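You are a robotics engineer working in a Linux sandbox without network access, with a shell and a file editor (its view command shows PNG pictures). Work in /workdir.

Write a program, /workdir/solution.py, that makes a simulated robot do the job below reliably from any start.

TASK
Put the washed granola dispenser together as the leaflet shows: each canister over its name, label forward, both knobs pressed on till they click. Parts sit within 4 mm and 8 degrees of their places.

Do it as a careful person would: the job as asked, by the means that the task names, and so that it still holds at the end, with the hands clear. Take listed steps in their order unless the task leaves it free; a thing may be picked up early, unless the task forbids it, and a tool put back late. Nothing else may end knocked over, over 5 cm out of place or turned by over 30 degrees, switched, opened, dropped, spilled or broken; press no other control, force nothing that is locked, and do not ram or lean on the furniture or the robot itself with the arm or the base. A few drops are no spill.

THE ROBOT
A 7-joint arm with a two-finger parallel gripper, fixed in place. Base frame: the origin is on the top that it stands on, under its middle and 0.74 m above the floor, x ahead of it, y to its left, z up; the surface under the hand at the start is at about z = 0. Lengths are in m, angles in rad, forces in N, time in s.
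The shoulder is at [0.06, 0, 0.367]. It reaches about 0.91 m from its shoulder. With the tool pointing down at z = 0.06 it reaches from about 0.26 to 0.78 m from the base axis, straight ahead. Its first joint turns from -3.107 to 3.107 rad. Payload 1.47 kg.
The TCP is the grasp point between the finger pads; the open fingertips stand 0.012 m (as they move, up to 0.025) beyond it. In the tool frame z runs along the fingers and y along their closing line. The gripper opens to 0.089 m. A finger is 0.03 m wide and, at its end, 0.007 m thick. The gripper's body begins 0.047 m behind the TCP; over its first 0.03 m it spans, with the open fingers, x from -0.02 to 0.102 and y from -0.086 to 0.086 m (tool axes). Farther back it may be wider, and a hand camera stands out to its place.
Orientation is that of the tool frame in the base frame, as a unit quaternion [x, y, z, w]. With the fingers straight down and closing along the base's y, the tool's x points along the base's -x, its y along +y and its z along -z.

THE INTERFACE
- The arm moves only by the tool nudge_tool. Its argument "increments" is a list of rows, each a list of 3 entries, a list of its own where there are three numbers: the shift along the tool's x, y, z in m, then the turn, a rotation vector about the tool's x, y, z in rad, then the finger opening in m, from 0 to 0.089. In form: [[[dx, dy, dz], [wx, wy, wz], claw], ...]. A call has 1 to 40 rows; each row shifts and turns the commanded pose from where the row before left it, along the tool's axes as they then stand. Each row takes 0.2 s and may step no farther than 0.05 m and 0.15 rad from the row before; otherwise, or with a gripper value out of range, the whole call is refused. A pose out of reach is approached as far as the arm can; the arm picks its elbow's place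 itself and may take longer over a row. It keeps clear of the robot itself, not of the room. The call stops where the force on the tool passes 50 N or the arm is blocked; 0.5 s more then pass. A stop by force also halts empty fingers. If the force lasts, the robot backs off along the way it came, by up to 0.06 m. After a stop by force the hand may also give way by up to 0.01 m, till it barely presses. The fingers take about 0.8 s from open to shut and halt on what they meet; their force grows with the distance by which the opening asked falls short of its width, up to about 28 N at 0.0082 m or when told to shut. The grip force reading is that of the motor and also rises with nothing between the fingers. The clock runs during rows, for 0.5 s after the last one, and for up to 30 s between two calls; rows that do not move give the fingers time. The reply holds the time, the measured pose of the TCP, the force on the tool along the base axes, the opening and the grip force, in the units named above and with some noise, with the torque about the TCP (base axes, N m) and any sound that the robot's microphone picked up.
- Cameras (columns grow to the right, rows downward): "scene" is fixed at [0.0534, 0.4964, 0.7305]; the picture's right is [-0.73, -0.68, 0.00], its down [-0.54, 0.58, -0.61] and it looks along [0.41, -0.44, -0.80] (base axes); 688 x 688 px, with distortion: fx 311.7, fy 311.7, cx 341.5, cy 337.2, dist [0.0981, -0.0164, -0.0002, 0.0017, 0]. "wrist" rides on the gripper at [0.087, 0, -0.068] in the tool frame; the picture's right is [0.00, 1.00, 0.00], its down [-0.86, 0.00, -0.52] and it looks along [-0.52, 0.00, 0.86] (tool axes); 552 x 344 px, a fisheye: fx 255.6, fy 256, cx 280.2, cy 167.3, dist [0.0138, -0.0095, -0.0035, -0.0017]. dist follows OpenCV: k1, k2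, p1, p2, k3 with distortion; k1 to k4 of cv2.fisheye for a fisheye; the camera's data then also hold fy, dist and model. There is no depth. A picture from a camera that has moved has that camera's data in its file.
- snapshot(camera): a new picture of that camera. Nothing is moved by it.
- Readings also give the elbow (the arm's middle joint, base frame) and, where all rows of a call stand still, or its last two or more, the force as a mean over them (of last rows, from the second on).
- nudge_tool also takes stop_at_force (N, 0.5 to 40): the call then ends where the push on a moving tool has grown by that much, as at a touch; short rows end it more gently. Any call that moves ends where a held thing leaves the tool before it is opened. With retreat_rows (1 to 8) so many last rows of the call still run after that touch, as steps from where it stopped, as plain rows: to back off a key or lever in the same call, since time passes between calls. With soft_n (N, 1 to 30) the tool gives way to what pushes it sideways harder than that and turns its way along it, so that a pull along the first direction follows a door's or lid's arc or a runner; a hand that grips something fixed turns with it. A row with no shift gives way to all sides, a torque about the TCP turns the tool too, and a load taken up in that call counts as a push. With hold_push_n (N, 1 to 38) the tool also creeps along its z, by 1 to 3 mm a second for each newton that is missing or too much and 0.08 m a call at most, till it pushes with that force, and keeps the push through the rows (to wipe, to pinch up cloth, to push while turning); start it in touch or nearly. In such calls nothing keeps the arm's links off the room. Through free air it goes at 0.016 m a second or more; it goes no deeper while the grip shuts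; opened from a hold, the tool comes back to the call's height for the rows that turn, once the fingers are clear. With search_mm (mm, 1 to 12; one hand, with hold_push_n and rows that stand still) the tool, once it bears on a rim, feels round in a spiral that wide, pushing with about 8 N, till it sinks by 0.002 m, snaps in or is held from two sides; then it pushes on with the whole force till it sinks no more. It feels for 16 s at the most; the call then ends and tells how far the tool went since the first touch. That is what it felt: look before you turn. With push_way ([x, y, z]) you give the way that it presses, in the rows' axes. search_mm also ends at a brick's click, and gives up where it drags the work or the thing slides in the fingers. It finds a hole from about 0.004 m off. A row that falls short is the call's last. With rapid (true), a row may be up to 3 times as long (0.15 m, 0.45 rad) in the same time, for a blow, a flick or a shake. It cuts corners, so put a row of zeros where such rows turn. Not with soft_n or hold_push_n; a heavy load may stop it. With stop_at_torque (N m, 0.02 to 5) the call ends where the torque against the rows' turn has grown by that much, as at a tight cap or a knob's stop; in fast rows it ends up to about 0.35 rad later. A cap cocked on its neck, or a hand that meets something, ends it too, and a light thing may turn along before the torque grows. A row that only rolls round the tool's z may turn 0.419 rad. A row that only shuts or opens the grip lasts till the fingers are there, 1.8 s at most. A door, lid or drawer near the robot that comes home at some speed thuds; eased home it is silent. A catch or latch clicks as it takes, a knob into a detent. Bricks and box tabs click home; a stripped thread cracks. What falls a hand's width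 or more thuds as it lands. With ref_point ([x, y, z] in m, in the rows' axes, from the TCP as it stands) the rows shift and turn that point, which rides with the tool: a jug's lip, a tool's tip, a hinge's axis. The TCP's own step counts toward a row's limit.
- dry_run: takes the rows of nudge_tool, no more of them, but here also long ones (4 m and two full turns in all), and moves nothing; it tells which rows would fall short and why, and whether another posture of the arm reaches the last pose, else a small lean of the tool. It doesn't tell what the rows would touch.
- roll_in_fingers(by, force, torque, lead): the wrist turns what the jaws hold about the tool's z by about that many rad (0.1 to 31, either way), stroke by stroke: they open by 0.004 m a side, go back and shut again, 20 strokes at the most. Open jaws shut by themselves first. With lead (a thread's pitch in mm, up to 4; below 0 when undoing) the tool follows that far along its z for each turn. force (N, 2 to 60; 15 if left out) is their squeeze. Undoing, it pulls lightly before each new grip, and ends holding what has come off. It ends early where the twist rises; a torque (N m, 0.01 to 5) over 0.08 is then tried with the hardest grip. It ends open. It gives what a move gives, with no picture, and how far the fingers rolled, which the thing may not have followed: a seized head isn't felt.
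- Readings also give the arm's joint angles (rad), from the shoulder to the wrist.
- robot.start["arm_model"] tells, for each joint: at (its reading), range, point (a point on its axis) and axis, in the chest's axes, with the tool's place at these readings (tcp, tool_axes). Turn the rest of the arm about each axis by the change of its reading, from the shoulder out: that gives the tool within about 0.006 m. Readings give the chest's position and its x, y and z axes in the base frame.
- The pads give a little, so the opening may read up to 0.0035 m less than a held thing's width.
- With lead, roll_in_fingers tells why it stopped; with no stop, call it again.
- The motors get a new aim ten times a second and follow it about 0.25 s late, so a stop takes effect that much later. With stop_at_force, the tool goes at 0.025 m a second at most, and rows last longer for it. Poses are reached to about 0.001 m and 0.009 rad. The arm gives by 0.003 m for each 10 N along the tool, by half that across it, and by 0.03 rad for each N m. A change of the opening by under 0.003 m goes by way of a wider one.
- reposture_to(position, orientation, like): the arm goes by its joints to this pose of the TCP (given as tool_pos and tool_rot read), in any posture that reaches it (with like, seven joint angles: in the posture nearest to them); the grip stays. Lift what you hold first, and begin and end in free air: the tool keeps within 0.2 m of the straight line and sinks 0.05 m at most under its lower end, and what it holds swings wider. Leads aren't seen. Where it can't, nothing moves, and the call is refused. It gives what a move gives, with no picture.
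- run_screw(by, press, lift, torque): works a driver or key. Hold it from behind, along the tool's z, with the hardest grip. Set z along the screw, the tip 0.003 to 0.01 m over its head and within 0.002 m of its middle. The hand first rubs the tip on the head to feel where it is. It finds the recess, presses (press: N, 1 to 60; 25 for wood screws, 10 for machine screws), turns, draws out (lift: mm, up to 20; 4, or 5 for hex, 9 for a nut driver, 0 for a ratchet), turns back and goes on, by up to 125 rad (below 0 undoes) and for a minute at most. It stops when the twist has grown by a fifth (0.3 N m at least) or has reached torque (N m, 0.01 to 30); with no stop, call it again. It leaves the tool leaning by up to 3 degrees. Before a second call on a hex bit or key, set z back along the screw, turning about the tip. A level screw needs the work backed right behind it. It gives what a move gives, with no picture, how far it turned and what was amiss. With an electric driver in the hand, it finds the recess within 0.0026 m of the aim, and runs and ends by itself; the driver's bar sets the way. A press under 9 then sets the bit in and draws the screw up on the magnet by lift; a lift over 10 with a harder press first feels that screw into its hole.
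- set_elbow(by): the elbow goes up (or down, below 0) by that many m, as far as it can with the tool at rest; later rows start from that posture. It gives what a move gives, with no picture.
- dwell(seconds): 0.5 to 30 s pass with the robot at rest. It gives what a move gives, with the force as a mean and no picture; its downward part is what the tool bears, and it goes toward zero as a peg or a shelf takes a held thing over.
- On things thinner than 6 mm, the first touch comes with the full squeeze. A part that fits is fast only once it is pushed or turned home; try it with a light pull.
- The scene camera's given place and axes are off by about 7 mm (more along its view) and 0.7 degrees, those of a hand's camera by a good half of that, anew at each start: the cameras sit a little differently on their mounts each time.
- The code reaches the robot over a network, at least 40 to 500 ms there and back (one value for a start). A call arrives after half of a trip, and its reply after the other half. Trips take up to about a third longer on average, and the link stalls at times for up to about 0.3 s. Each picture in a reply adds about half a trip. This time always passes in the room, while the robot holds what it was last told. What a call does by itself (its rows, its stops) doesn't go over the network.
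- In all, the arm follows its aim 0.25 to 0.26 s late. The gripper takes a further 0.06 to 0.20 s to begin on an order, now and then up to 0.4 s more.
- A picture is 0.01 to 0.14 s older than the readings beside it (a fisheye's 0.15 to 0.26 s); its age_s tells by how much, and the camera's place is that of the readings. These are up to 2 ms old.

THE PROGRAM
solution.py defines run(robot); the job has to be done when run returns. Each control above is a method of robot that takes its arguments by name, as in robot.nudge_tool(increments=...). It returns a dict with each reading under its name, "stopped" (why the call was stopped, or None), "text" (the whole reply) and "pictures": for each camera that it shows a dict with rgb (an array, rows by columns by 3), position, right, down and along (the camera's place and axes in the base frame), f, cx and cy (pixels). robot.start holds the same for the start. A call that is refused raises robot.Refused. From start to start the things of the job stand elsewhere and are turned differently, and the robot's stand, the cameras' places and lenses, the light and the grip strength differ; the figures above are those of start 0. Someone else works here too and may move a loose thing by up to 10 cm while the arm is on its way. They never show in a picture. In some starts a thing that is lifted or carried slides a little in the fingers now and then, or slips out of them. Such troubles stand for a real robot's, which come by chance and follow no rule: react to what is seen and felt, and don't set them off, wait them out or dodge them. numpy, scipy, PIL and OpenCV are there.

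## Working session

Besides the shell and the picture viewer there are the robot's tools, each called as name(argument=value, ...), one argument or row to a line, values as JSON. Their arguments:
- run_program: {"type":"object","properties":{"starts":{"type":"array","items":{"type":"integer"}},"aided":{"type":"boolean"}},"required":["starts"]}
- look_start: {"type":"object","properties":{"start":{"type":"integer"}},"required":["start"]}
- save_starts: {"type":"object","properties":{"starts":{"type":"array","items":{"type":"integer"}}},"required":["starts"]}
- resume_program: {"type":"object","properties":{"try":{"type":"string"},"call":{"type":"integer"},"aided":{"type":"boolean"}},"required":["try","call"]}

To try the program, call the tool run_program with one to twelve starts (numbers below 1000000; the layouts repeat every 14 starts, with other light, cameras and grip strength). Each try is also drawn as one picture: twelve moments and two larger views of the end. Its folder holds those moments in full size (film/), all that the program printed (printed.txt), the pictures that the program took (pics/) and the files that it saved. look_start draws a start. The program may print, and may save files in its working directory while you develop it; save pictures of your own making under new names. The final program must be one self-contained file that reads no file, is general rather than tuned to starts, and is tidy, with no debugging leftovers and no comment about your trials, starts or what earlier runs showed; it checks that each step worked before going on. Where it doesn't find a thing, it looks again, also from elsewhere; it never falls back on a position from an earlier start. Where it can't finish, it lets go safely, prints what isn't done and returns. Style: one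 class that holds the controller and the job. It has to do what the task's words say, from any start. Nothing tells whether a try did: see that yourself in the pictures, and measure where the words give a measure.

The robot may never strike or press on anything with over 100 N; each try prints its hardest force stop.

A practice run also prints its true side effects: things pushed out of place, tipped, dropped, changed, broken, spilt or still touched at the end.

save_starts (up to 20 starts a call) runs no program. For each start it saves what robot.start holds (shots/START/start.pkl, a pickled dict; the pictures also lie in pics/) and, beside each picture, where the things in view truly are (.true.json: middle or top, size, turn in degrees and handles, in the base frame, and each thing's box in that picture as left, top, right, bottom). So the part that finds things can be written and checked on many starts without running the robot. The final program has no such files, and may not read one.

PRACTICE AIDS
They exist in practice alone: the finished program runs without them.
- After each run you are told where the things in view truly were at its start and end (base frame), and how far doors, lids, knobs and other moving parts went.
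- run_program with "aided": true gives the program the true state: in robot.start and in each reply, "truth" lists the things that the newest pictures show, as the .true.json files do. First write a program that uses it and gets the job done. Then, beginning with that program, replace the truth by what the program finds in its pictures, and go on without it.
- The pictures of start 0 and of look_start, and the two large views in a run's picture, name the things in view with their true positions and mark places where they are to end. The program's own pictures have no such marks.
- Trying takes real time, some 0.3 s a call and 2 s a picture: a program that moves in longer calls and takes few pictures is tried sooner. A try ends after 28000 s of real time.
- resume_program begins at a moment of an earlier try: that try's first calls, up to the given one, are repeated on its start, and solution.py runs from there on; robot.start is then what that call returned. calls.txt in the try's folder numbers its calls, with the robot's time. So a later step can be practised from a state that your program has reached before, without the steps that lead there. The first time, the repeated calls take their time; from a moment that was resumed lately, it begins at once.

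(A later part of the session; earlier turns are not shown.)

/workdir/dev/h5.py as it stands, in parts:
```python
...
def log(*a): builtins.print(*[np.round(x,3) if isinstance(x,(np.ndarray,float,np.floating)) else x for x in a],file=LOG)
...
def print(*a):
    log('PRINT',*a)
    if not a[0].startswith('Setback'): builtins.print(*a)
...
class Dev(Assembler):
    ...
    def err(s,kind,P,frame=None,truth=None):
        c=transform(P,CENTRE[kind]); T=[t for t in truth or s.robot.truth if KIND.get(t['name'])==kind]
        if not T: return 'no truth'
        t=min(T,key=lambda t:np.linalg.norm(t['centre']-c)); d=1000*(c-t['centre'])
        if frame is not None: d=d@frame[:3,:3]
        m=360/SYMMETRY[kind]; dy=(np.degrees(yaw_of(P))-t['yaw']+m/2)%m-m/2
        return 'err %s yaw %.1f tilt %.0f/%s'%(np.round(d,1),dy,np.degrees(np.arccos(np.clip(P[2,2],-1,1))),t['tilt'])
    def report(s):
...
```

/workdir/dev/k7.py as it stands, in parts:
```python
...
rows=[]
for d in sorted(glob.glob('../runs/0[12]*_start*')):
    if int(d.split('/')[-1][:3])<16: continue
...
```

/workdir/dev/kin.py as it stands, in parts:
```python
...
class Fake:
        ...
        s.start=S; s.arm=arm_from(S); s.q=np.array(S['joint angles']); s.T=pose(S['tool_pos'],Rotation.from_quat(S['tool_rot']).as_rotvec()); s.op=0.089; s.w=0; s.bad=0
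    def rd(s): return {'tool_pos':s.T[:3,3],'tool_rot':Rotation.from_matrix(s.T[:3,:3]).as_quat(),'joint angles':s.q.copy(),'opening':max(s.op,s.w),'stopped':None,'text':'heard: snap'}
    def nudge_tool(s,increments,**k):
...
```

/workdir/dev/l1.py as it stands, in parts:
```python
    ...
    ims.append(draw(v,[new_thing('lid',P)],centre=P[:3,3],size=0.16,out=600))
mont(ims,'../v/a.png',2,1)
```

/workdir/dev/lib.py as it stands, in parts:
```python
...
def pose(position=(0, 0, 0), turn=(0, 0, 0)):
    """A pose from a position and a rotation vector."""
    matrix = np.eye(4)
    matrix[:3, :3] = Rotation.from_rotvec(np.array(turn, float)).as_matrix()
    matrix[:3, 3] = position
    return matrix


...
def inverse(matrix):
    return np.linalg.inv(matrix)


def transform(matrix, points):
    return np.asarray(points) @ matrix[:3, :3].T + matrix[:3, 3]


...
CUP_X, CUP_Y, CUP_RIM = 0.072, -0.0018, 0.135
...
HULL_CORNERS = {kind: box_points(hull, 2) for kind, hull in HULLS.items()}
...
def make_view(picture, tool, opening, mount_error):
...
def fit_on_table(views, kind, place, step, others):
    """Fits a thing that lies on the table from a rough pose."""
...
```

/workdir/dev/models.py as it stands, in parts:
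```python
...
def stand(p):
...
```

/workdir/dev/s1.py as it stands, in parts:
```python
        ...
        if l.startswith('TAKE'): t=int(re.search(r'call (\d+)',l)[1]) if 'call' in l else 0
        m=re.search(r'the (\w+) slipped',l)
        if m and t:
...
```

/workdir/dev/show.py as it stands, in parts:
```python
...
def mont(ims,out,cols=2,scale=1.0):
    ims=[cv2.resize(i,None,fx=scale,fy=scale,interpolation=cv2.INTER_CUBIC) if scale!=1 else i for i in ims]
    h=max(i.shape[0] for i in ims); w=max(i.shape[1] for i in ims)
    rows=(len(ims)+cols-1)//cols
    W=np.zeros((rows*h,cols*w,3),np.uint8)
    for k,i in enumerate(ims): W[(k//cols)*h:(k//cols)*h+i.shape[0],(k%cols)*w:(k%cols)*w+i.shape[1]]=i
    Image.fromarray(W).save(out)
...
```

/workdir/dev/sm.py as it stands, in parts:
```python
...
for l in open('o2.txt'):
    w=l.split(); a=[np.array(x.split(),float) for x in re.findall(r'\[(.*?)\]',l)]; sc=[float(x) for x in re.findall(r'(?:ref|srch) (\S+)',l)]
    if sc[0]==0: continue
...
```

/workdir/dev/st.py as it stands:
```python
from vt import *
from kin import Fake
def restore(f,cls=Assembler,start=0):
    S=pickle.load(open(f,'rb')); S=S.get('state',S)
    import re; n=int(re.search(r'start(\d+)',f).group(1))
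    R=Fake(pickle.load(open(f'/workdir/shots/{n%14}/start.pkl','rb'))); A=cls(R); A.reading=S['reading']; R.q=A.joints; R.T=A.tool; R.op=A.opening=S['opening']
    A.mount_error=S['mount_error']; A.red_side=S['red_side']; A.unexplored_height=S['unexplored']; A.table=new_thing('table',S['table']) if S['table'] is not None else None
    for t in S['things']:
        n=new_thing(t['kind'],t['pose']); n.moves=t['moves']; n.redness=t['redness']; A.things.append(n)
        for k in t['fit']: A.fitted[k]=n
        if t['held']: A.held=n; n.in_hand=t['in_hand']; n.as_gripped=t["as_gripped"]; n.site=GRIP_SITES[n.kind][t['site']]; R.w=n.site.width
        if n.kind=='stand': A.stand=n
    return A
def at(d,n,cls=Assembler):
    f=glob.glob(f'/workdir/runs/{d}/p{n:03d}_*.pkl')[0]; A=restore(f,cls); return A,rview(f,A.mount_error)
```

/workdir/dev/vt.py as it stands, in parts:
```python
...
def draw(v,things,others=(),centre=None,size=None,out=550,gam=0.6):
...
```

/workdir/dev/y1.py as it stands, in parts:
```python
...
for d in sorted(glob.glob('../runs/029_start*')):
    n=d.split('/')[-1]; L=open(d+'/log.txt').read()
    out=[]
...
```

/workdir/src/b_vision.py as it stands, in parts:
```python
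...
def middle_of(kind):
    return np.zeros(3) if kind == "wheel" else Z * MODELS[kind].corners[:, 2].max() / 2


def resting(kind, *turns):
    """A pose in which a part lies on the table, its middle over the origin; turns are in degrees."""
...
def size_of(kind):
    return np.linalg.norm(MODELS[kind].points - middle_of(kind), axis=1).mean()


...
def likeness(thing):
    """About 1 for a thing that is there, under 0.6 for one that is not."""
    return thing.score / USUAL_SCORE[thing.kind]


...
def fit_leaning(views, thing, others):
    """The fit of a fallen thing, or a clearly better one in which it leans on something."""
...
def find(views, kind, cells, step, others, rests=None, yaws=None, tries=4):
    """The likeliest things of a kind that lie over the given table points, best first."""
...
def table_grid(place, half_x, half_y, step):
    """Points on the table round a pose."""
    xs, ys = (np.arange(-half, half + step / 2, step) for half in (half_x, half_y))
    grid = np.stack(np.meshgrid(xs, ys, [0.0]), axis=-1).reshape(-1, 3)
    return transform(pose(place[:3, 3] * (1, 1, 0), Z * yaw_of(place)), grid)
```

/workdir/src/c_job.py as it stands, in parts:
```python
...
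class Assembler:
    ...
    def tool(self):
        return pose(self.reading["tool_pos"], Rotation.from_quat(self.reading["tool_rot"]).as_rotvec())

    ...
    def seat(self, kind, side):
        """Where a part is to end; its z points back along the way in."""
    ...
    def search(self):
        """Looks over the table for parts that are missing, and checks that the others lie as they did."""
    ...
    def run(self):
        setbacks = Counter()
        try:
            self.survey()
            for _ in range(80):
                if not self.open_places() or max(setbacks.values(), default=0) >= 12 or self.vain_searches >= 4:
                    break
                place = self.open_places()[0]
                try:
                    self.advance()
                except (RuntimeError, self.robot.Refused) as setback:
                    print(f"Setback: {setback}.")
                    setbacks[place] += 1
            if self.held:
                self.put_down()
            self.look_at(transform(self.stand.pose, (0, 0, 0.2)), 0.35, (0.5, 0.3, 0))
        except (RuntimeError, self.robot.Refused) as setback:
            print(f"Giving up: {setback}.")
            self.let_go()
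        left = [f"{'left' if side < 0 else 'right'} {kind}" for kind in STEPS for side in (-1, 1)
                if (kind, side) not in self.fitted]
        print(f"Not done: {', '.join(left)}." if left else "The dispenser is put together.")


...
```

```bash
cd /workdir/dev; sed -i "s/'text':'heard: snap'}/'text':'heard: snap','force':[0,0,0]}/" kin.py; cat > y2.py <<'E'
from st import *
import re
for d in sorted(glob.glob('../runs/0[12]*_start*')+glob.glob('../runs/03*_start*')):
    if not os.path.exists(d+'/log.txt'): continue
    L=open(d+'/log.txt').read().split('\n'); n=d.split('/')[-1]
    if int(n[:3])<18: continue
    for i,l in enumerate(L):
        m=re.search(r'the (\w+) slipped',l)
        if not m: continue
        kind=m.group(1); chaos=any('CHAOS' in x for x in L[max(i-3,0):i])
        adv=[x for x in L[i:] if x.startswith('ADV')]
        try:
            A=restore(d+'/s%04d.pkl'%int(adv[0].split()[1])); tool=transform(inverse(A.stand.pose),A.tool[:3,3])
            fs=sorted(glob.glob(d+'/p*.pkl')); txt='?'
            B=restore(d+'/s%04d.pkl'%int(adv[1].split()[1]))
            new=[t for t in B.things if t.kind==kind and not any(o.kind==kind and np.linalg.norm((o.pose-t.pose)[:3,3])<0.005 for o in A.things)]
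            nxt=[x for x in L[i:] if x.startswith('SEARCH')][0]; j=L.index(nxt,i)
            ck=[x for x in L[j:j+12] if ' check '+kind in x and 'True' in x]
            if ck:
                p=np.array(re.search(r'\[(.*?)\]',ck[0]).group(1).split(),float); txt='%s %s'%(np.round(transform(inverse(A.stand.pose),p),2),re.search(r'tilt (\d+)',ck[0]).group(0) if 'tilt' in ck[0] else '')
            else: txt='notfound'
            if 'tilt' not in txt and ck:
                k=int(re.search(r'p(\d+)_',ck[0]).group(1)); C,_=at(n,k+1); t=min((t for t in C.things if t.kind==kind),key=lambda t:np.linalg.norm(t.pose[:3,3]-p)); txt+='tilt %.0f'%np.degrees(np.arccos(np.clip(t.pose[2,2],-1,1)))
            print(n[:3],n[9:],kind,'chaos' if chaos else 'REAL','from',np.round(tool,2),'->',txt,'done' if any('put together' in x for x in L) else '')
        except Exception as e: print(n,kind,'err',str(e)[:40])
E
./py y2.py | sort -k3,3 -s
```

```text
019 33 canister chaos from [-0.11 -0.03  0.34] -> notfound done
019 34 canister chaos from [-0.07  0.12  0.37] -> notfound 
019 39 canister chaos from [-0.17  0.22  0.29] -> notfound 
027 65 canister REAL from [-0.21  0.2   0.19] -> [-0.28  0.17  0.03] tilt 69 done
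027 68 canister REAL from [ 0.22 -0.04  0.19] -> [0.24 0.   0.  ] tilt 0 done
021 49 housing chaos from [-0.1   0.01  0.26] -> [-0.21 -0.05  0.03] tilt 87 
021 53 housing chaos from [0.09 0.11 0.24] -> notfound 
022 54 housing REAL from [ 0.41 -0.02  0.15] -> [ 0.41 -0.01  0.  ] tilt 1 
027 69 housing REAL from [0.1  0.22 0.11] -> [0.1  0.23 0.  ] tilt 0 done
027 69 housing REAL from [0.1  0.23 0.14] -> [0.1  0.23 0.  ] tilt 0 done
021 48 knob chaos from [-0.05 -0.23  0.15] -> notfound 
021 48 knob chaos from [ 0.07 -0.12  0.16] -> notfound 
021 49 knob chaos from [-0.12 -0.12  0.16] -> notfound 
021 50 knob chaos from [ 0.32 -0.18  0.08] -> notfound 
021 50 knob chaos from [ 0.07 -0.12  0.16] -> [-0.01 -0.11  0.02] tilt 180 
021 52 knob chaos from [ 0.1  -0.15  0.14] -> notfound 
021 52 knob chaos from [ 0.15 -0.17  0.14] -> notfound 
021 53 knob chaos from [ 0.05 -0.19  0.15] -> notfound 
021 53 knob chaos from [ 0.08 -0.12  0.16] -> notfound 
026 57 knob REAL from [-0.24 -0.16  0.14] -> [-0.33 -0.13  0.  ] tilt 1 done
030 89 knob REAL from [-0.07 -0.09  0.16] -> [-0.01 -0.24  0.02] tilt 88 done
030 90 knob REAL from [ 0.07 -0.12  0.16] -> [ 0.23 -0.07  0.02] tilt 91 done
019 30 lid REAL from [-0.32 -0.02  0.11] -> notfound done
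019 30 lid chaos from [-0.32 -0.02  0.14] -> notfound done
019 37 lid chaos from [0.08 0.19 0.3 ] -> notfound 
019 37 lid REAL from [0.06 0.1  0.46] -> notfound 
019 41 lid chaos from [ 0.23 -0.03  0.41] -> notfound done
026 57 lid REAL from [0.23 0.04 0.39] -> [0.21 0.04 0.  ] tilt 0 done
027 54 lid REAL from [ 0.37 -0.19  0.11] -> [ 0.38 -0.19  0.  ] tilt 2 done
027 65 lid REAL from [-0.41  0.25  0.11] -> [-0.41  0.25 -0.  ] tilt 1 done
027 65 lid REAL from [-0.01  0.25  0.1 ] -> [-0.01  0.25 -0.  ] tilt 1 done
027 69 lid REAL from [ 0.37 -0.12  0.15] -> [ 0.39 -0.12  0.  ] tilt 2 done
028 73 lid REAL from [-0.26  0.01  0.12] -> [-0.26  0.01  0.  ] tilt 1 done
030 85 lid REAL from [0.31 0.02 0.11] -> [0.31 0.01 0.  ] tilt 1 done
021 49 spout chaos from [ 0.25 -0.17  0.08] -> notfound 
021 52 spout chaos from [ 0.06 -0.23  0.11] -> notfound 
022 57 spout REAL from [-0.07 -0.05  0.2 ] -> [-0.09 -0.19  0.04] tilt 180 
028 54 spout REAL from [-0.07 -0.05  0.21] -> [-0.05 -0.14 -0.  ] tilt 1 done
029 78 spout chaos from [ 0.09 -0.08  0.2 ] -> [ 0.1  -0.09  0.02] tilt 66 
029 78 spout chaos from [ 0.13 -0.13  0.21] -> [ 0.38 -0.16  0.04] tilt 180 
029 78 spout chaos from [ 0.11 -0.15  0.14] -> [ 0.07 -0.26  0.04] tilt 180 
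029 79 spout chaos from [-0.07  0.01  0.22] -> notfound 
029 79 spout chaos from [-0.06 -0.02  0.25] -> [0.04 0.03 0.03] tilt 68 
029 80 spout chaos from [-0.06 -0.05  0.21] -> [ 0.18 -0.16  0.04] tilt 180 
029 80 spout chaos from [-0.   -0.03  0.24] -> [ 0.01 -0.04  0.05] tilt 180 
029 81 spout chaos from [ 0.3  -0.14  0.19] -> [ 0.27 -0.14  0.  ] tilt 0 
029 81 spout REAL from [ 0.08 -0.04  0.21] -> notfound 
029 81 spout chaos from [ 0.24 -0.13  0.19] -> [ 0.23 -0.13  0.02] tilt 66 
029 82 spout chaos from [ 0.08 -0.18  0.16] -> [ 0.08 -0.18  0.  ] tilt 0 
029 82 spout chaos from [ 0.06 -0.14  0.17] -> [-0.04 -0.17  0.04] tilt 179 
029 83 spout chaos from [ 0.1  -0.07  0.2 ] -> [ 0.06 -0.03  0.03] tilt 65 
029 83 spout chaos from [ 0.08 -0.03  0.23] -> notfound 
019 30 wheel chaos from [ 0.18 -0.27  0.14] -> notfound done
020 43 wheel REAL from [ 0.14 -0.13  0.29] -> notfound done
020 45 wheel REAL from [-0.02 -0.13  0.31] -> notfound done
021 48 wheel chaos from [-0.06 -0.11  0.25] -> notfound 
021 49 wheel chaos from [-0.14 -0.19  0.23] -> notfound 
021 49 wheel chaos from [-0.07 -0.06  0.24] -> notfound 
021 50 wheel chaos from [ 0.19 -0.26  0.12] -> notfound 
021 50 wheel chaos from [ 0.22 -0.18  0.19] -> notfound 
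021 51 wheel REAL from [ 0.17 -0.09  0.3 ] -> notfound 
021 52 wheel chaos from [ 0.25 -0.1   0.31] -> notfound 
021 52 wheel chaos from [-0.24 -0.2   0.08] -> notfound 
021 53 wheel chaos from [ 0.19 -0.24  0.12] -> notfound 
021 53 wheel chaos from [ 0.13 -0.26  0.13] -> notfound 
022 55 wheel REAL from [-0.23 -0.22  0.1 ] -> [-0.26 -0.22  0.03] tilt 72 done
027 65 wheel REAL from [ 0.22 -0.17  0.1 ] -> [ 0.22 -0.12  0.03] tilt 72 done
027 68 wheel REAL from [-0.17 -0.23  0.1 ] -> [-0.23 -0.22  0.02] tilt 1 done
027 69 wheel REAL from [ 0.23 -0.19  0.1 ] -> [ 0.23 -0.17  0.03] tilt 72 done
030 85 wheel REAL from [-0.2  -0.21  0.14] -> [-0.2  -0.21  0.02] tilt 1 done
```

```bash
cd /workdir; for d in 022_start57 028_start54 029_start81 016_start20 015_start20; do echo == $d; grep -n -B5 -A1 "left the tool" runs/$d/calls2.txt 2>/dev/null | head -8 | cut -c1-330; done
```

```text
== 022_start57
75-98 nudge_tool 2 None move/leave_by/take/take/advance t 208.4 [0.0368, -0.4543, 0.0505] F [0.5, -0.2, -0.1] op 0.0581 25.4 None [] [-1.66, 0.524, 0.031, 2.278, -0.042, 0.342, 1.14]
76-99 nudge_tool 6 None move/leave_by/take/take/advance t 210.4 [0.0372, -0.4532, 0.1107] F [0.0, 0.9, -0.7] op 0.0581 25.7 None [] [-1.653, 0.349, 0.03, 2.306, -0.017, 0.489, 1.124]
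77-100 nudge_tool 4 None move/leave_by/take/take/advance t 211.9 [0.037, -0.4534, 0.1503] F [0.7, -0.1, 0.8] op 0.0581 25.8 None [] [-1.646, 0.25, 0.023, 2.3, -0.007, 0.593, 1.115]
78-101 reposture_to 0 None travel/insert/insert/advance/advance t 214.8 [0.138, -0.4005, 0.189] F [0.2, 1.1, -0.3] op 0.0581 25.4 None [] [-1.485, 0.03, 0.108, 2.45, -0.007, 0.663, -0.401]
79-102 reposture_to 0 None travel/insert/insert/advance/advance t 216.6 [0.1786, -0.3641, 0.2039] F [0.4, 0.3, 0.2] op 0.0521 1.7 None [] [-1.381, -0.086, 0.126, 2.531, 0.017, 0.695, -1.176]
80:103 reposture_to 0 None travel/insert/insert/advance/advance t 217.7 [0.179, -0.3636, 0.2037] F [0.2, 0.1, 0.4] op 0.0002 13.7 the held thing left the tool; the commanded pose is now the measured one ['stopped: the held thing left the tool; the commanded pose is now the measured one'] [-1.375, -0.086, 0.12, 2.531, 0.017, 0.69
81-104 nudge_tool 3 None heed/travel/insert/insert/advance t 219.0 [0.179, -0.3637, 0.2038] F [1.0, 0.7, 0.7] op 0.0002 13.7 None ['mean force: [0.15, 0.13, -0.12]'] [-1.375, -0.086, 0.12, 2.531, 0.017, 0.695, -1.187]
== 028_start54
104-138 nudge_tool 1 None move/settle/take/take/advance t 227.3 [0.3516, -0.0345, 0.046] F [-0.2, 0.0, -0.5] op 0.0814 0.0 None [] [-0.037, 0.293, -0.075, 2.74, -0.248, 0.232, -0.34]
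105-139 nudge_tool 3 None grip/take/take/advance/advance t 229.2 [0.3514, -0.0349, 0.0461] F [0.9, 0.5, 0.0] op 0.0578 27.2 None ['mean force: [0.04, 0.1, 0.36]'] [-0.038, 0.293, -0.075, 2.74, -0.25, 0.232, -0.346]
106-140 nudge_tool 2 None move/leave_by/take/take/advance t 230.1 [0.3504, -0.0348, 0.0517] F [-0.2, -0.2, -0.6] op 0.0578 27.6 None [] [-0.044, 0.265, -0.07, 2.749, -0.246, 0.25, -0.351]
107-141 nudge_tool 6 None move/leave_by/take/take/advance t 231.9 [0.3494, -0.0347, 0.1117] F [-0.5, 0.3, -1.4] op 0.0578 27.9 None [] [-0.061, 0.003, -0.031, 2.782, -0.164, 0.478, -0.417]
108-142 nudge_tool 4 None move/leave_by/take/take/advance t 233.3 [0.3522, -0.034, 0.1537] F [-1.0, 0.5, -1.1] op 0.0578 27.6 None [] [-0.052, -0.148, -0.03, 2.763, -0.127, 0.649, -0.454]
109:143 reposture_to 0 None travel/insert/insert/advance/advance t 235.5 [0.3295, 0.1221, 0.2113] F [0.4, -0.3, 0.8] op 0.0 22.6 the held thing left the tool; the commanded pose is now the measured one ['heard: thud', 'stopped: the held thing left the tool; the commanded pose is now the measured one'] [0.497, -0.358, 0.002, 2.75
110-144 nudge_tool 3 None heed/travel/insert/insert/advance t 236.7 [0.3296, 0.122, 0.2112] F [0.1, -0.2, -0.7] op 0.0 22.5 None ['mean force: [-0.27, 0.0, 0.04]'] [0.497, -0.358, 0.002, 2.751, -0.166, 0.824, -0.958]
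== 029_start81
87-115 nudge_tool 3 None grip/take/take/advance/advance t 194.1 [0.4662, 0.0309, 0.0461] F [-0.2, -0.3, 1.2] op 0.058 27.9 None ['mean force: [0.05, 0.02, 0.08]'] [0.115, 0.482, -0.021, 2.349, -0.173, 0.429, -0.483]
88-116 nudge_tool 2 None move/leave_by/take/take/advance t 195.0 [0.466, 0.0313, 0.0536] F [-0.2, 0.2, -0.9] op 0.058 27.7 None [] [0.119, 0.456, -0.023, 2.363, -0.176, 0.433, -0.478]
89-117 nudge_tool 5 None move/leave_by/take/take/advance t 196.7 [0.4668, 0.032, 0.1129] F [-0.6, 0.1, -0.7] op 0.058 27.6 None [] [0.113, 0.286, -0.005, 2.37, -0.154, 0.606, -0.501]
90-118 nudge_tool 4 None move/leave_by/take/take/advance t 198.1 [0.4646, 0.0301, 0.1516] F [-0.4, -0.2, -0.4] op 0.058 27.6 None [] [0.103, 0.176, 0.003, 2.375, -0.124, 0.707, -0.529]
91-119 reposture_to 0 None travel/insert/advance/advance/run t 199.2 [0.4761, 0.0908, 0.2071] F [-0.8, -0.1, 0.8] op 0.058 27.2 None [] [0.176, 0.115, 0.066, 2.253, -0.091, 0.899, -0.428]
92:120 reposture_to 0 None travel/insert/advance/advance/run t 201.2 [0.4759, 0.1301, 0.2117] F [-0.5, -0.5, 0.0] op 0.0001 21.5 the held thing left the tool; the commanded pose is now the measured one ['heard: thud', 'stopped: the held thing left the tool; the commanded pose is now the measured one'] [0.215, 0.117, 0.131, 2.241
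93-121 nudge_tool 3 None heed/travel/insert/advance/advance t 202.3 [0.476, 0.1302, 0.2117] F [-0.2, 0.5, -0.5] op 0.0001 21.6 None ['mean force: [0.02, 0.0, -0.15]'] [0.215, 0.117, 0.131, 2.241, -0.143, 0.881, -0.709]
== 016_start20
50-67 nudge_tool 1 None move/settle/take/take/advance t 129.3 [0.5676, 0.1537, 0.0444] F [-0.3, 0.0, 0.2] op 0.0822 0.1 None [] [0.272, 0.689, 0.021, 1.976, -0.021, 0.471, -0.143]
51-68 nudge_tool 3 None grip/take/take/advance/advance t 131.3 [0.5676, 0.1534, 0.0444] F [-0.3, -0.4, 0.8] op 0.058 23.7 None ['mean force: [-0.08, -0.14, 0.09]'] [0.272, 0.689, 0.021, 1.976, -0.021, 0.471, -0.145]
52-69 nudge_tool 2 None move/leave_by/take/take/advance t 132.4 [0.5674, 0.155, 0.0506] F [-0.5, 0.2, -0.7] op 0.058 23.8 None [] [0.281, 0.677, 0.016, 1.972, -0.026, 0.494, -0.134]
53-70 nudge_tool 6 None move/leave_by/take/take/advance t 134.2 [0.5669, 0.1539, 0.1112] F [-0.5, -0.9, -0.6] op 0.058 23.4 None [] [0.274, 0.531, 0.023, 1.998, -0.023, 0.616, -0.14]
54-71 nudge_tool 4 None move/leave_by/take/take/advance t 135.8 [0.5677, 0.1529, 0.1502] F [-0.2, -0.4, -0.7] op 0.058 24.0 None [] [0.265, 0.445, 0.028, 1.997, -0.014, 0.696, -0.148]
55:72 reposture_to 0 None travel/insert/advance/advance/run t 138.0 [0.4687, 0.3017, 0.223] F [-1.6, 2.0, 0.7] op 0.0 17.2 the held thing left the tool; the commanded pose is now the measured one ['heard: thud', 'stopped: the held thing left the tool; the commanded pose is now the measured one'] [0.602, 0.215, 0.033, 2.11, -0.01
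56-73 nudge_tool 3 None heed/travel/insert/advance/advance t 139.2 [0.4713, 0.2979, 0.2227] F [-1.2, -0.1, -0.1] op 0.0 17.3 None ['mean force: [-0.31, -0.29, 0.02]'] [0.599, 0.216, 0.03, 2.108, -0.012, 0.757, -1.353]
--
== 015_start20
88-111 nudge_tool 6 None move/leave_by/take/take/advance t 200.7 [0.4548, 0.0802, 0.1124] F [-0.1, 0.5, -0.7] op 0.058 23.8 None [] [0.161, 0.271, 0.01, 2.4, 0.164, 0.581, 0.595]
89-112 nudge_tool 4 None move/leave_by/take/take/advance t 202.1 [0.4564, 0.0795, 0.1529] F [-0.2, -0.1, 0.7] op 0.058 23.1 None [] [0.161, 0.164, 0.002, 2.388, 0.143, 0.7, 0.616]
90-113 reposture_to 0 None travel/insert/advance/advance/run t 203.2 [0.4568, 0.0797, 0.1929] F [0.0, 0.3, -0.4] op 0.058 23.6 None [] [0.161, 0.07, -0.002, 2.363, 0.126, 0.815, 0.635]
91-114 reposture_to 0 None travel/insert/advance/advance/run t 204.4 [0.397, 0.1564, 0.2075] F [0.1, 0.0, 0.3] op 0.058 24.0 None [] [0.271, -0.087, 0.11, 2.505, 0.171, 0.796, 0.93]
92-115 reposture_to 0 None travel/insert/advance/advance/run t 205.3 [0.3626, 0.1857, 0.2133] F [-0.5, -0.4, -0.1] op 0.058 24.1 None [] [0.449, -0.166, 0.042, 2.573, 0.183, 0.789, 1.089]
93:116 nudge_tool 12 4 move/feel_way/travel/insert/advance t 207.4 [0.3449, 0.197, 0.2153] F [0.2, -0.3, -0.6] op 0.0 17.7 stopped in row 8: the held thing left the tool; the commanded pose is now the measured one [] [0.468, -0.206, 0.072, 2.606, 0.209, 0.791, 1.147]
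94-117 nudge_tool 3 None heed/move/feel_way/travel/insert t 208.6 [0.3449, 0.1971, 0.2152] F [-0.8, 0.4, -0.1] op 0.0 18.1 None ['mean force: [0.04, -0.01, 0.1]'] [0.468, -0.206, 0.073, 2.606, 0.209, 0.791, 1.147]
--
```

```bash
cd /workdir/dev; grep -n "seated\|PRINT" ../runs/029_start79/log.txt | cut -c1-150 | sed -n 5,14p; grep -n "seated\|PRINT" ../runs/029_start83/log.txt | cut -c1-150 | head -12; cat > y3.py <<'E'
from st import *
ims=[]
for a in sys.argv[1:]:
    d,ns=a.split(':')
    for n in map(int,ns.split(',')):
        A,v=at(d,n); c=transform(v.camera,(0,0,0.22))
        im=draw(v,[],centre=c,size=0.2,out=330); cv2.putText(im,d[-2:]+' '+v.name.split('/')[-1][1:12],(3,14),0,0.5,(255,255,0),1); ims.append(im)
mont(ims,'../v/a.png',4,1)
E
ls ../runs/029_start79/*inspect* ../runs/029_start83/*inspect* | sed 's/.*start//; s/_inspect.pkl//' | tr '\n' ' '
```

```text
75:   p056_inspect seated spout False misfit 24.69 20.977 err [-5.1  0.2  4.3] yaw 0.2 tilt 21/34 like 0.861 2
76:   p058_inspect seated spout False misfit 29.02 18.784 err [ 0.8 -0.1  7.4] yaw 0.0 tilt 19/34 like 0.756 4
77:PRINT Setback: the spout does not sit in its place.
83:PRINT CHAOS spout 0.51 0.25
84:PRINT Setback: the spout slipped out of the fingers.
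107:PRINT Setback: the spout is not where it was.
127:   p091_inspect seated spout False misfit 3.56 1.623 err [ -1.8   8.5 -43.8] yaw 36.4 tilt 0/89 like 0.494 2
128:   p093_inspect seated spout False misfit 2.472 0.276 err [ -4.1   8.4 -43. ] yaw 38.2 tilt 0/89 like 0.502 4
129:PRINT Setback: no spout is seen in its place.
149:PRINT Setback: the spout is out of reach.
22:PRINT CHAOS spout 0.61 0.2
23:PRINT Setback: the spout slipped out of the fingers.
46:PRINT CHAOS spout 0.63 0.23
47:PRINT Setback: the spout slipped out of the fingers.
66:   p049_inspect seated spout False misfit 3.005 2.811 err [  2.6  11.2 -32.3] yaw -37.8 tilt 0/53 like 0.473 2
67:   p051_inspect seated spout False misfit 2.036 2.895 err [  2.6   9.4 -32. ] yaw -32.1 tilt 0/53 like 0.482 4
68:PRINT Setback: no spout is seen in its place.
87:   p073_inspect seated spout False misfit 1.652 2.796 err [  1.8  10.1 -32.3] yaw -37.8 tilt 0/53 like 0.501 2
88:   p075_inspect seated spout False misfit 1.17 1.061 err [  1.4   9.6 -32.8] yaw -36.0 tilt 0/53 like 0.498 4
89:PRINT Setback: no spout is seen in its place.
108:   p097_inspect seated spout False misfit 3.582 2.078 err [  3.4  11.2 -32.1] yaw -37.0 tilt 0/53 like 0.455 2
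109:   p099_inspect seated spout False misfit 1.987 3.051 err [  2.5   9.4 -31.8] yaw -31.9 tilt 0/53 like 0.519 4
79/p031 79/p032 79/p055 79/p056 79/p057 79/p058 79/p090 79/p091 79/p092 79/p093 79/p125 79/p126 79/p127 79/p128 79/p169 79/p170 79/p171 79/p172 83/p048 83/p049 83/p050 83/p051 83/p072 83/p073 83/p074 83/p075 83/p096 83/p097 83/p098 83/p099 83/p120 83/p121 83/p122 83/p123 
```

```bash
cd /workdir/dev; ./py y3.py 029_start79:56,57,58,91,92,93 029_start83:49,50,51,73,74,75
```

```text
(no output)
```

View /workdir/v/a.png

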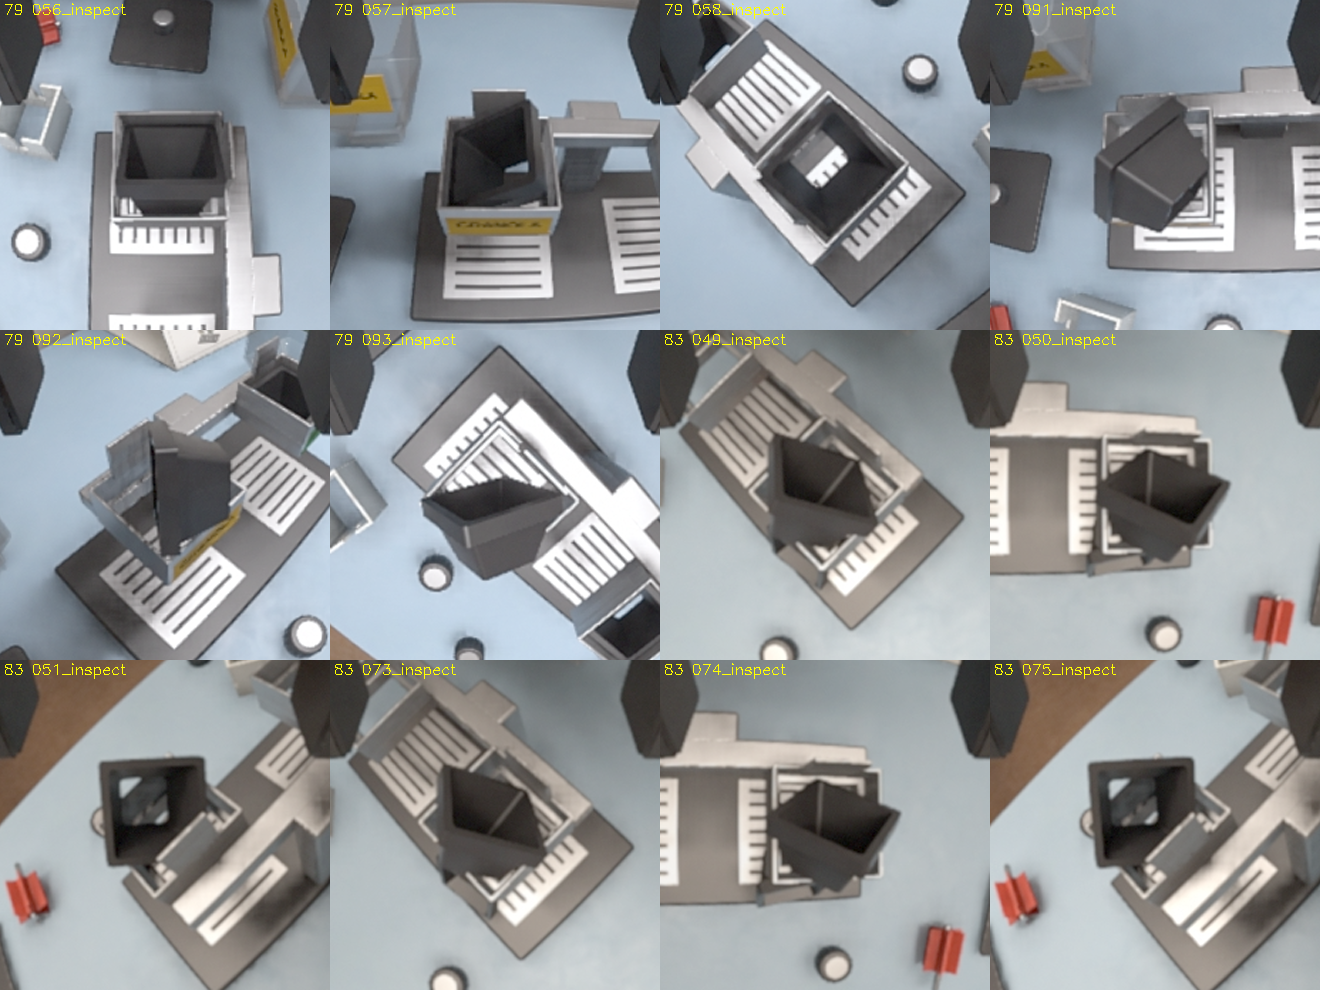

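```bash
cd /workdir/dev; grep -n "def edge_scores" -A16 ../src/b_vision.py; cat > y4.py <<'E'
from st import *
rng=np.random.default_rng(int(sys.argv[1]))
def perched(A,views,kind,side,N=110):
    stack=[p for (k,at_),p in A.fitted.items() if at_==side]
    top=max([CUP_RIM]+[transform(p.pose,HULL_CORNERS[p.kind])[:,2].max() for p in stack])
    step=max(0.006,size_of(kind)/7)
    cells=np.vstack([table_grid(A.seat('spout',side),5*step,5*step,step)+Z*(top-k*step) for k in range(8)])
    rests=[resting(kind,(Z,360*a),(X,np.degrees(np.arccos(2*b-1)))) for a,b in rng.random((N,2))]
    t0=time.time(); G=find(views,kind,cells,step,A.things,rests,tries=5); t1=time.time()
    H=[fit_leaning(views,g,A.things) for g in G]
    return G,H,t1-t0,time.time()-t1
ims=[]
for d,ns,side in (('029_start79',(56,57,58),-1),('029_start79',(91,92,93),-1),('029_start83',(49,50,51),1),('029_start83',(49,50,51),-1),('029_start81',(47,),-1)):
    A,_=at(d,ns[0]); V=[at(d,n)[1] for n in ns]
    A.things=[t for t in A.things if t.kind!='spout' or t in [x for x in A.fitted.values() if x is t]] if 0 else [t for t in A.things if t.kind!='spout' or any(x is t for x in A.fitted.values())]
    G,H,a,b=perched(A,V,'spout',side)
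    print(d,ns,'%.0f %.0f'%(a,b),[round(likeness(g),2) for g in G],[round(likeness(g),2) for g in H])
    h=max(H,key=likeness); print('   ',transform(inverse(A.stand.pose),transform(h.pose,middle_of('spout')))*1000,np.degrees(np.arccos(h.pose[2,2])),[(np.round(1000*transform(inverse(A.stand.pose),t['centre'])),t['tilt']) for t in V[0].rec['truth'] if 'spout' in t['name']],flush=True)
    ims+=[draw(v,[h],centre=transform(h.pose,middle_of('spout')),size=0.14,out=260) for v in V[:2]]
mont(ims,'../v/a.png',5,1)
E
./py y4.py 0
```

```text
287:def edge_scores(view, kind, places, chosen):
288-    """For many poses: the summed evidence of the chosen edge points, and how many could show."""
289-    model = MODELS[kind]
290-    local = (inverse(view.camera).astype(np.float32)[:3] @ places).transpose(1, 0, 2)
291-    x, y, z = local @ np.vstack([model.points[chosen].T, np.ones(len(chosen))]).astype(np.float32)
292-    dx, dy, dz = local[..., :3] @ model.tangents[chosen].T.astype(np.float32)
293-    column, row, inside = pixels_of(view, x, y, z)
294-    distance = np.sqrt(x * x + y * y + z * z)
295-    receding = (dz + (x * dx + y * dy + z * dz) / distance) / (z + distance + 1e-6)
296-    direction = np.arctan2(dx - x * receding, y * receding - dy) * (DIRECTIONS / np.pi) + (DIRECTIONS + 0.5)
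297-    height, width = view.rgb.shape[:2]
298-    index = ((direction.astype(np.int32) % DIRECTIONS * height + (row + 0.5).astype(np.int32)) * width
299-             + (column + 0.5).astype(np.int32))
300-    shown = inside & facing(model, -(local[..., :3] * local[..., 3:]).sum(axis=0), chosen)
301-    return (view.edges.take(index, mode="clip") * shown).sum(axis=1) / 127, shown.sum(axis=1)
302-
303-
029_start79 (56, 57, 58) 55 19 [np.float64(0.37), np.float64(0.35), np.float64(0.34), np.float64(0.29), np.float64(0.24)] [np.float64(0.37), np.float64(0.35), np.float64(0.34), np.float64(0.29), np.float64(0.24)]
    [-65.28 -25.82 134.18] 78.68238310561551 [(array([-68.,  -2., 124.]), 34), (array([ 72.,  -2., 106.]), 0)]
029_start79 (91, 92, 93) 50 19 [np.float64(1.12), np.float64(0.79), np.float64(0.3), np.float64(0.28), np.float64(0.26)] [np.float64(1.12), np.float64(0.79), np.float64(0.3), np.float64(0.28), np.float64(0.26)]
    [-67.18 -13.39 148.71] 88.63866513315511 [(array([-68., -13., 149.]), 89), (array([ 72.,  -2., 106.]), 0)]
029_start83 (49, 50, 51) 51 20 [np.float64(0.3), np.float64(0.28), np.float64(0.25), np.float64(0.23), np.float64(0.21)] [np.float64(0.3), np.float64(0.28), np.float64(0.25), np.float64(0.23), np.float64(0.21)]
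    [ 46.08 -26.66 136.37] 77.88879288665292 [(array([ 71., -11., 138.]), 53), (array([ 65., -42.,  35.]), 67)]
029_start83 (49, 50, 51) 30 16 [np.float64(0.44), np.float64(0.36), np.float64(0.34), np.float64(0.32), np.float64(0.31)] [np.float64(0.44), np.float64(0.36), np.float64(0.34), np.float64(0.32), np.float64(0.31)]
    [-103.22  -17.39  154.26] 118.22372537696404 [(array([ 71., -11., 138.]), 53), (array([ 65., -42.,  35.]), 67)]
029_start81 (47,) 23 9 [np.float64(0.7), np.float64(0.39), np.float64(0.39), np.float64(0.38), np.float64(0.34)] [np.float64(0.7), np.float64(0.39), np.float64(0.39), np.float64(0.38), np.float64(0.34)]
    [-73.98 -31.84 158.55] 115.93972563325912 [(array([ 413.,  136., -721.]), 180), (array([ 275., -142.,   19.]), 0)]
```

```bash
cd /workdir/dev; cat > y4.py <<'E'
from st import *
rng=np.random.default_rng(int(sys.argv[1])); N=int(sys.argv[2]); S=float(sys.argv[3])
lib.colour_credit=lambda *a:1
def half(v,s):
    p=v.rec['pic']; rgb=cv2.resize(p['rgb'],None,fx=s,fy=s,interpolation=cv2.INTER_AREA)
    w=make_view(dict(p,rgb=rgb,f=p['f']*s,fy=p['fy']*s,cx=(p['cx']+.5)*s-.5,cy=(p['cy']+.5)*s-.5),v.tool,v.rec['opening'],inverse(v.given)@v.camera); return w
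def perched(A,views,kind,side):
    stack=[p for (k,at_),p in A.fitted.items() if at_==side]
    top=max([CUP_RIM]+[transform(p.pose,HULL_CORNERS[p.kind])[:,2].max() for p in stack])
    step=0.008
    cells=np.vstack([table_grid(A.seat('spout',side),3*step,3*step,step)+Z*(top-k*step) for k in range(6)])
    rests=[resting(kind,(Z,360*a),(X,np.degrees(np.arccos(2*b-1)))) for a,b in rng.random((N,2))]
    t0=time.time(); G=find([half(v,S) for v in views],kind,cells,step,A.things,rests,tries=5); t1=time.time()
    H=[fit_leaning(views,fit_on_table(views,kind,g.pose,0.004,A.things),A.things) for g in G]
    return G,H,t1-t0,time.time()-t1
ims=[]
for d,ns,side in (('029_start79',(56,57,58),-1),('029_start79',(91,92,93),-1),('029_start83',(49,50,51),1),('029_start83',(49,50,51),-1)):
    A,_=at(d,ns[0]); V=[at(d,n)[1] for n in ns]
    A.things=[t for t in A.things if t.kind!='spout' or any(x is t for x in A.fitted.values())]
    G,H,a,b=perched(A,V,'spout',side)
    print(d,ns,'%.0f %.0f'%(a,b),np.array([likeness(g) for g in G]),np.array([likeness(g) for g in H]))
    h=max(H,key=likeness); print('   ',transform(inverse(A.stand.pose),transform(h.pose,middle_of('spout')))*1000,np.degrees(np.arccos(h.pose[2,2])),[(np.round(1000*transform(inverse(A.stand.pose),t['centre'])),t['tilt']) for t in V[0].rec['truth'] if 'spout' in t['name']][:1],flush=True)
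E
./py y4.py 0 80 0.5 > o0.txt & ./py y4.py 1 60 0.375 > o1.txt; wait; cat o0.txt o1.txt
```

```text
029_start79 (56, 57, 58) 27 22 [0.92 0.88 0.79 0.79 0.74] [0.78 0.7  0.63 0.59 0.61]
    [-70.6   -1.28 136.99] 31.582853200764546 [(array([-68.,  -2., 124.]), 34)]
029_start79 (91, 92, 93) 29 21 [0.93 0.77 0.72 0.7  0.67] [0.83 0.59 0.56 0.52 0.5 ]
    [-89.34   4.58 149.52] 91.18004421653237 [(array([-68., -13., 149.]), 89)]
029_start83 (49, 50, 51) 27 18 [0.79 0.76 0.75 0.71 0.66] [0.54 0.62 0.6  0.58 0.46]
    [ 69.8   -4.15 148.51] 50.0401074734782 [(array([ 71., -11., 138.]), 53)]
029_start83 (49, 50, 51) 12 15 [1.01 0.94 0.94 0.8  0.67] [0.77 0.77 0.7  0.58 0.61]
    [-63.27   0.98 127.75] 18.247137278474156 [(array([ 71., -11., 138.]), 53)]
029_start79 (56, 57, 58) 24 25 [0.97 0.91 0.89 0.79 0.79] [0.69 0.84 0.68 0.55 0.64]
    [-70.86  -1.02 133.11] 28.693075732403063 [(array([-68.,  -2., 124.]), 34)]
029_start79 (91, 92, 93) 21 19 [0.83 0.79 0.79 0.76 0.69] [0.55 0.55 0.57 0.52 0.48]
    [-60.68  -4.58 118.64] 12.856166365343181 [(array([-68., -13., 149.]), 89)]
029_start83 (49, 50, 51) 18 19 [0.86 0.82 0.78 0.75 0.74] [0.58 0.99 0.54 0.5  0.5 ]
    [ 71.66 -12.05 138.1 ] 53.11624768501175 [(array([ 71., -11., 138.]), 53)]
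029_start83 (49, 50, 51) 10 19 [1.02 1.01 0.96 0.94 0.91] [0.66 0.66 0.67 0.71 0.64]
    [-62.56  -2.61 130.47] 30.88521227247249 [(array([ 71., -11., 138.]), 53)]
```

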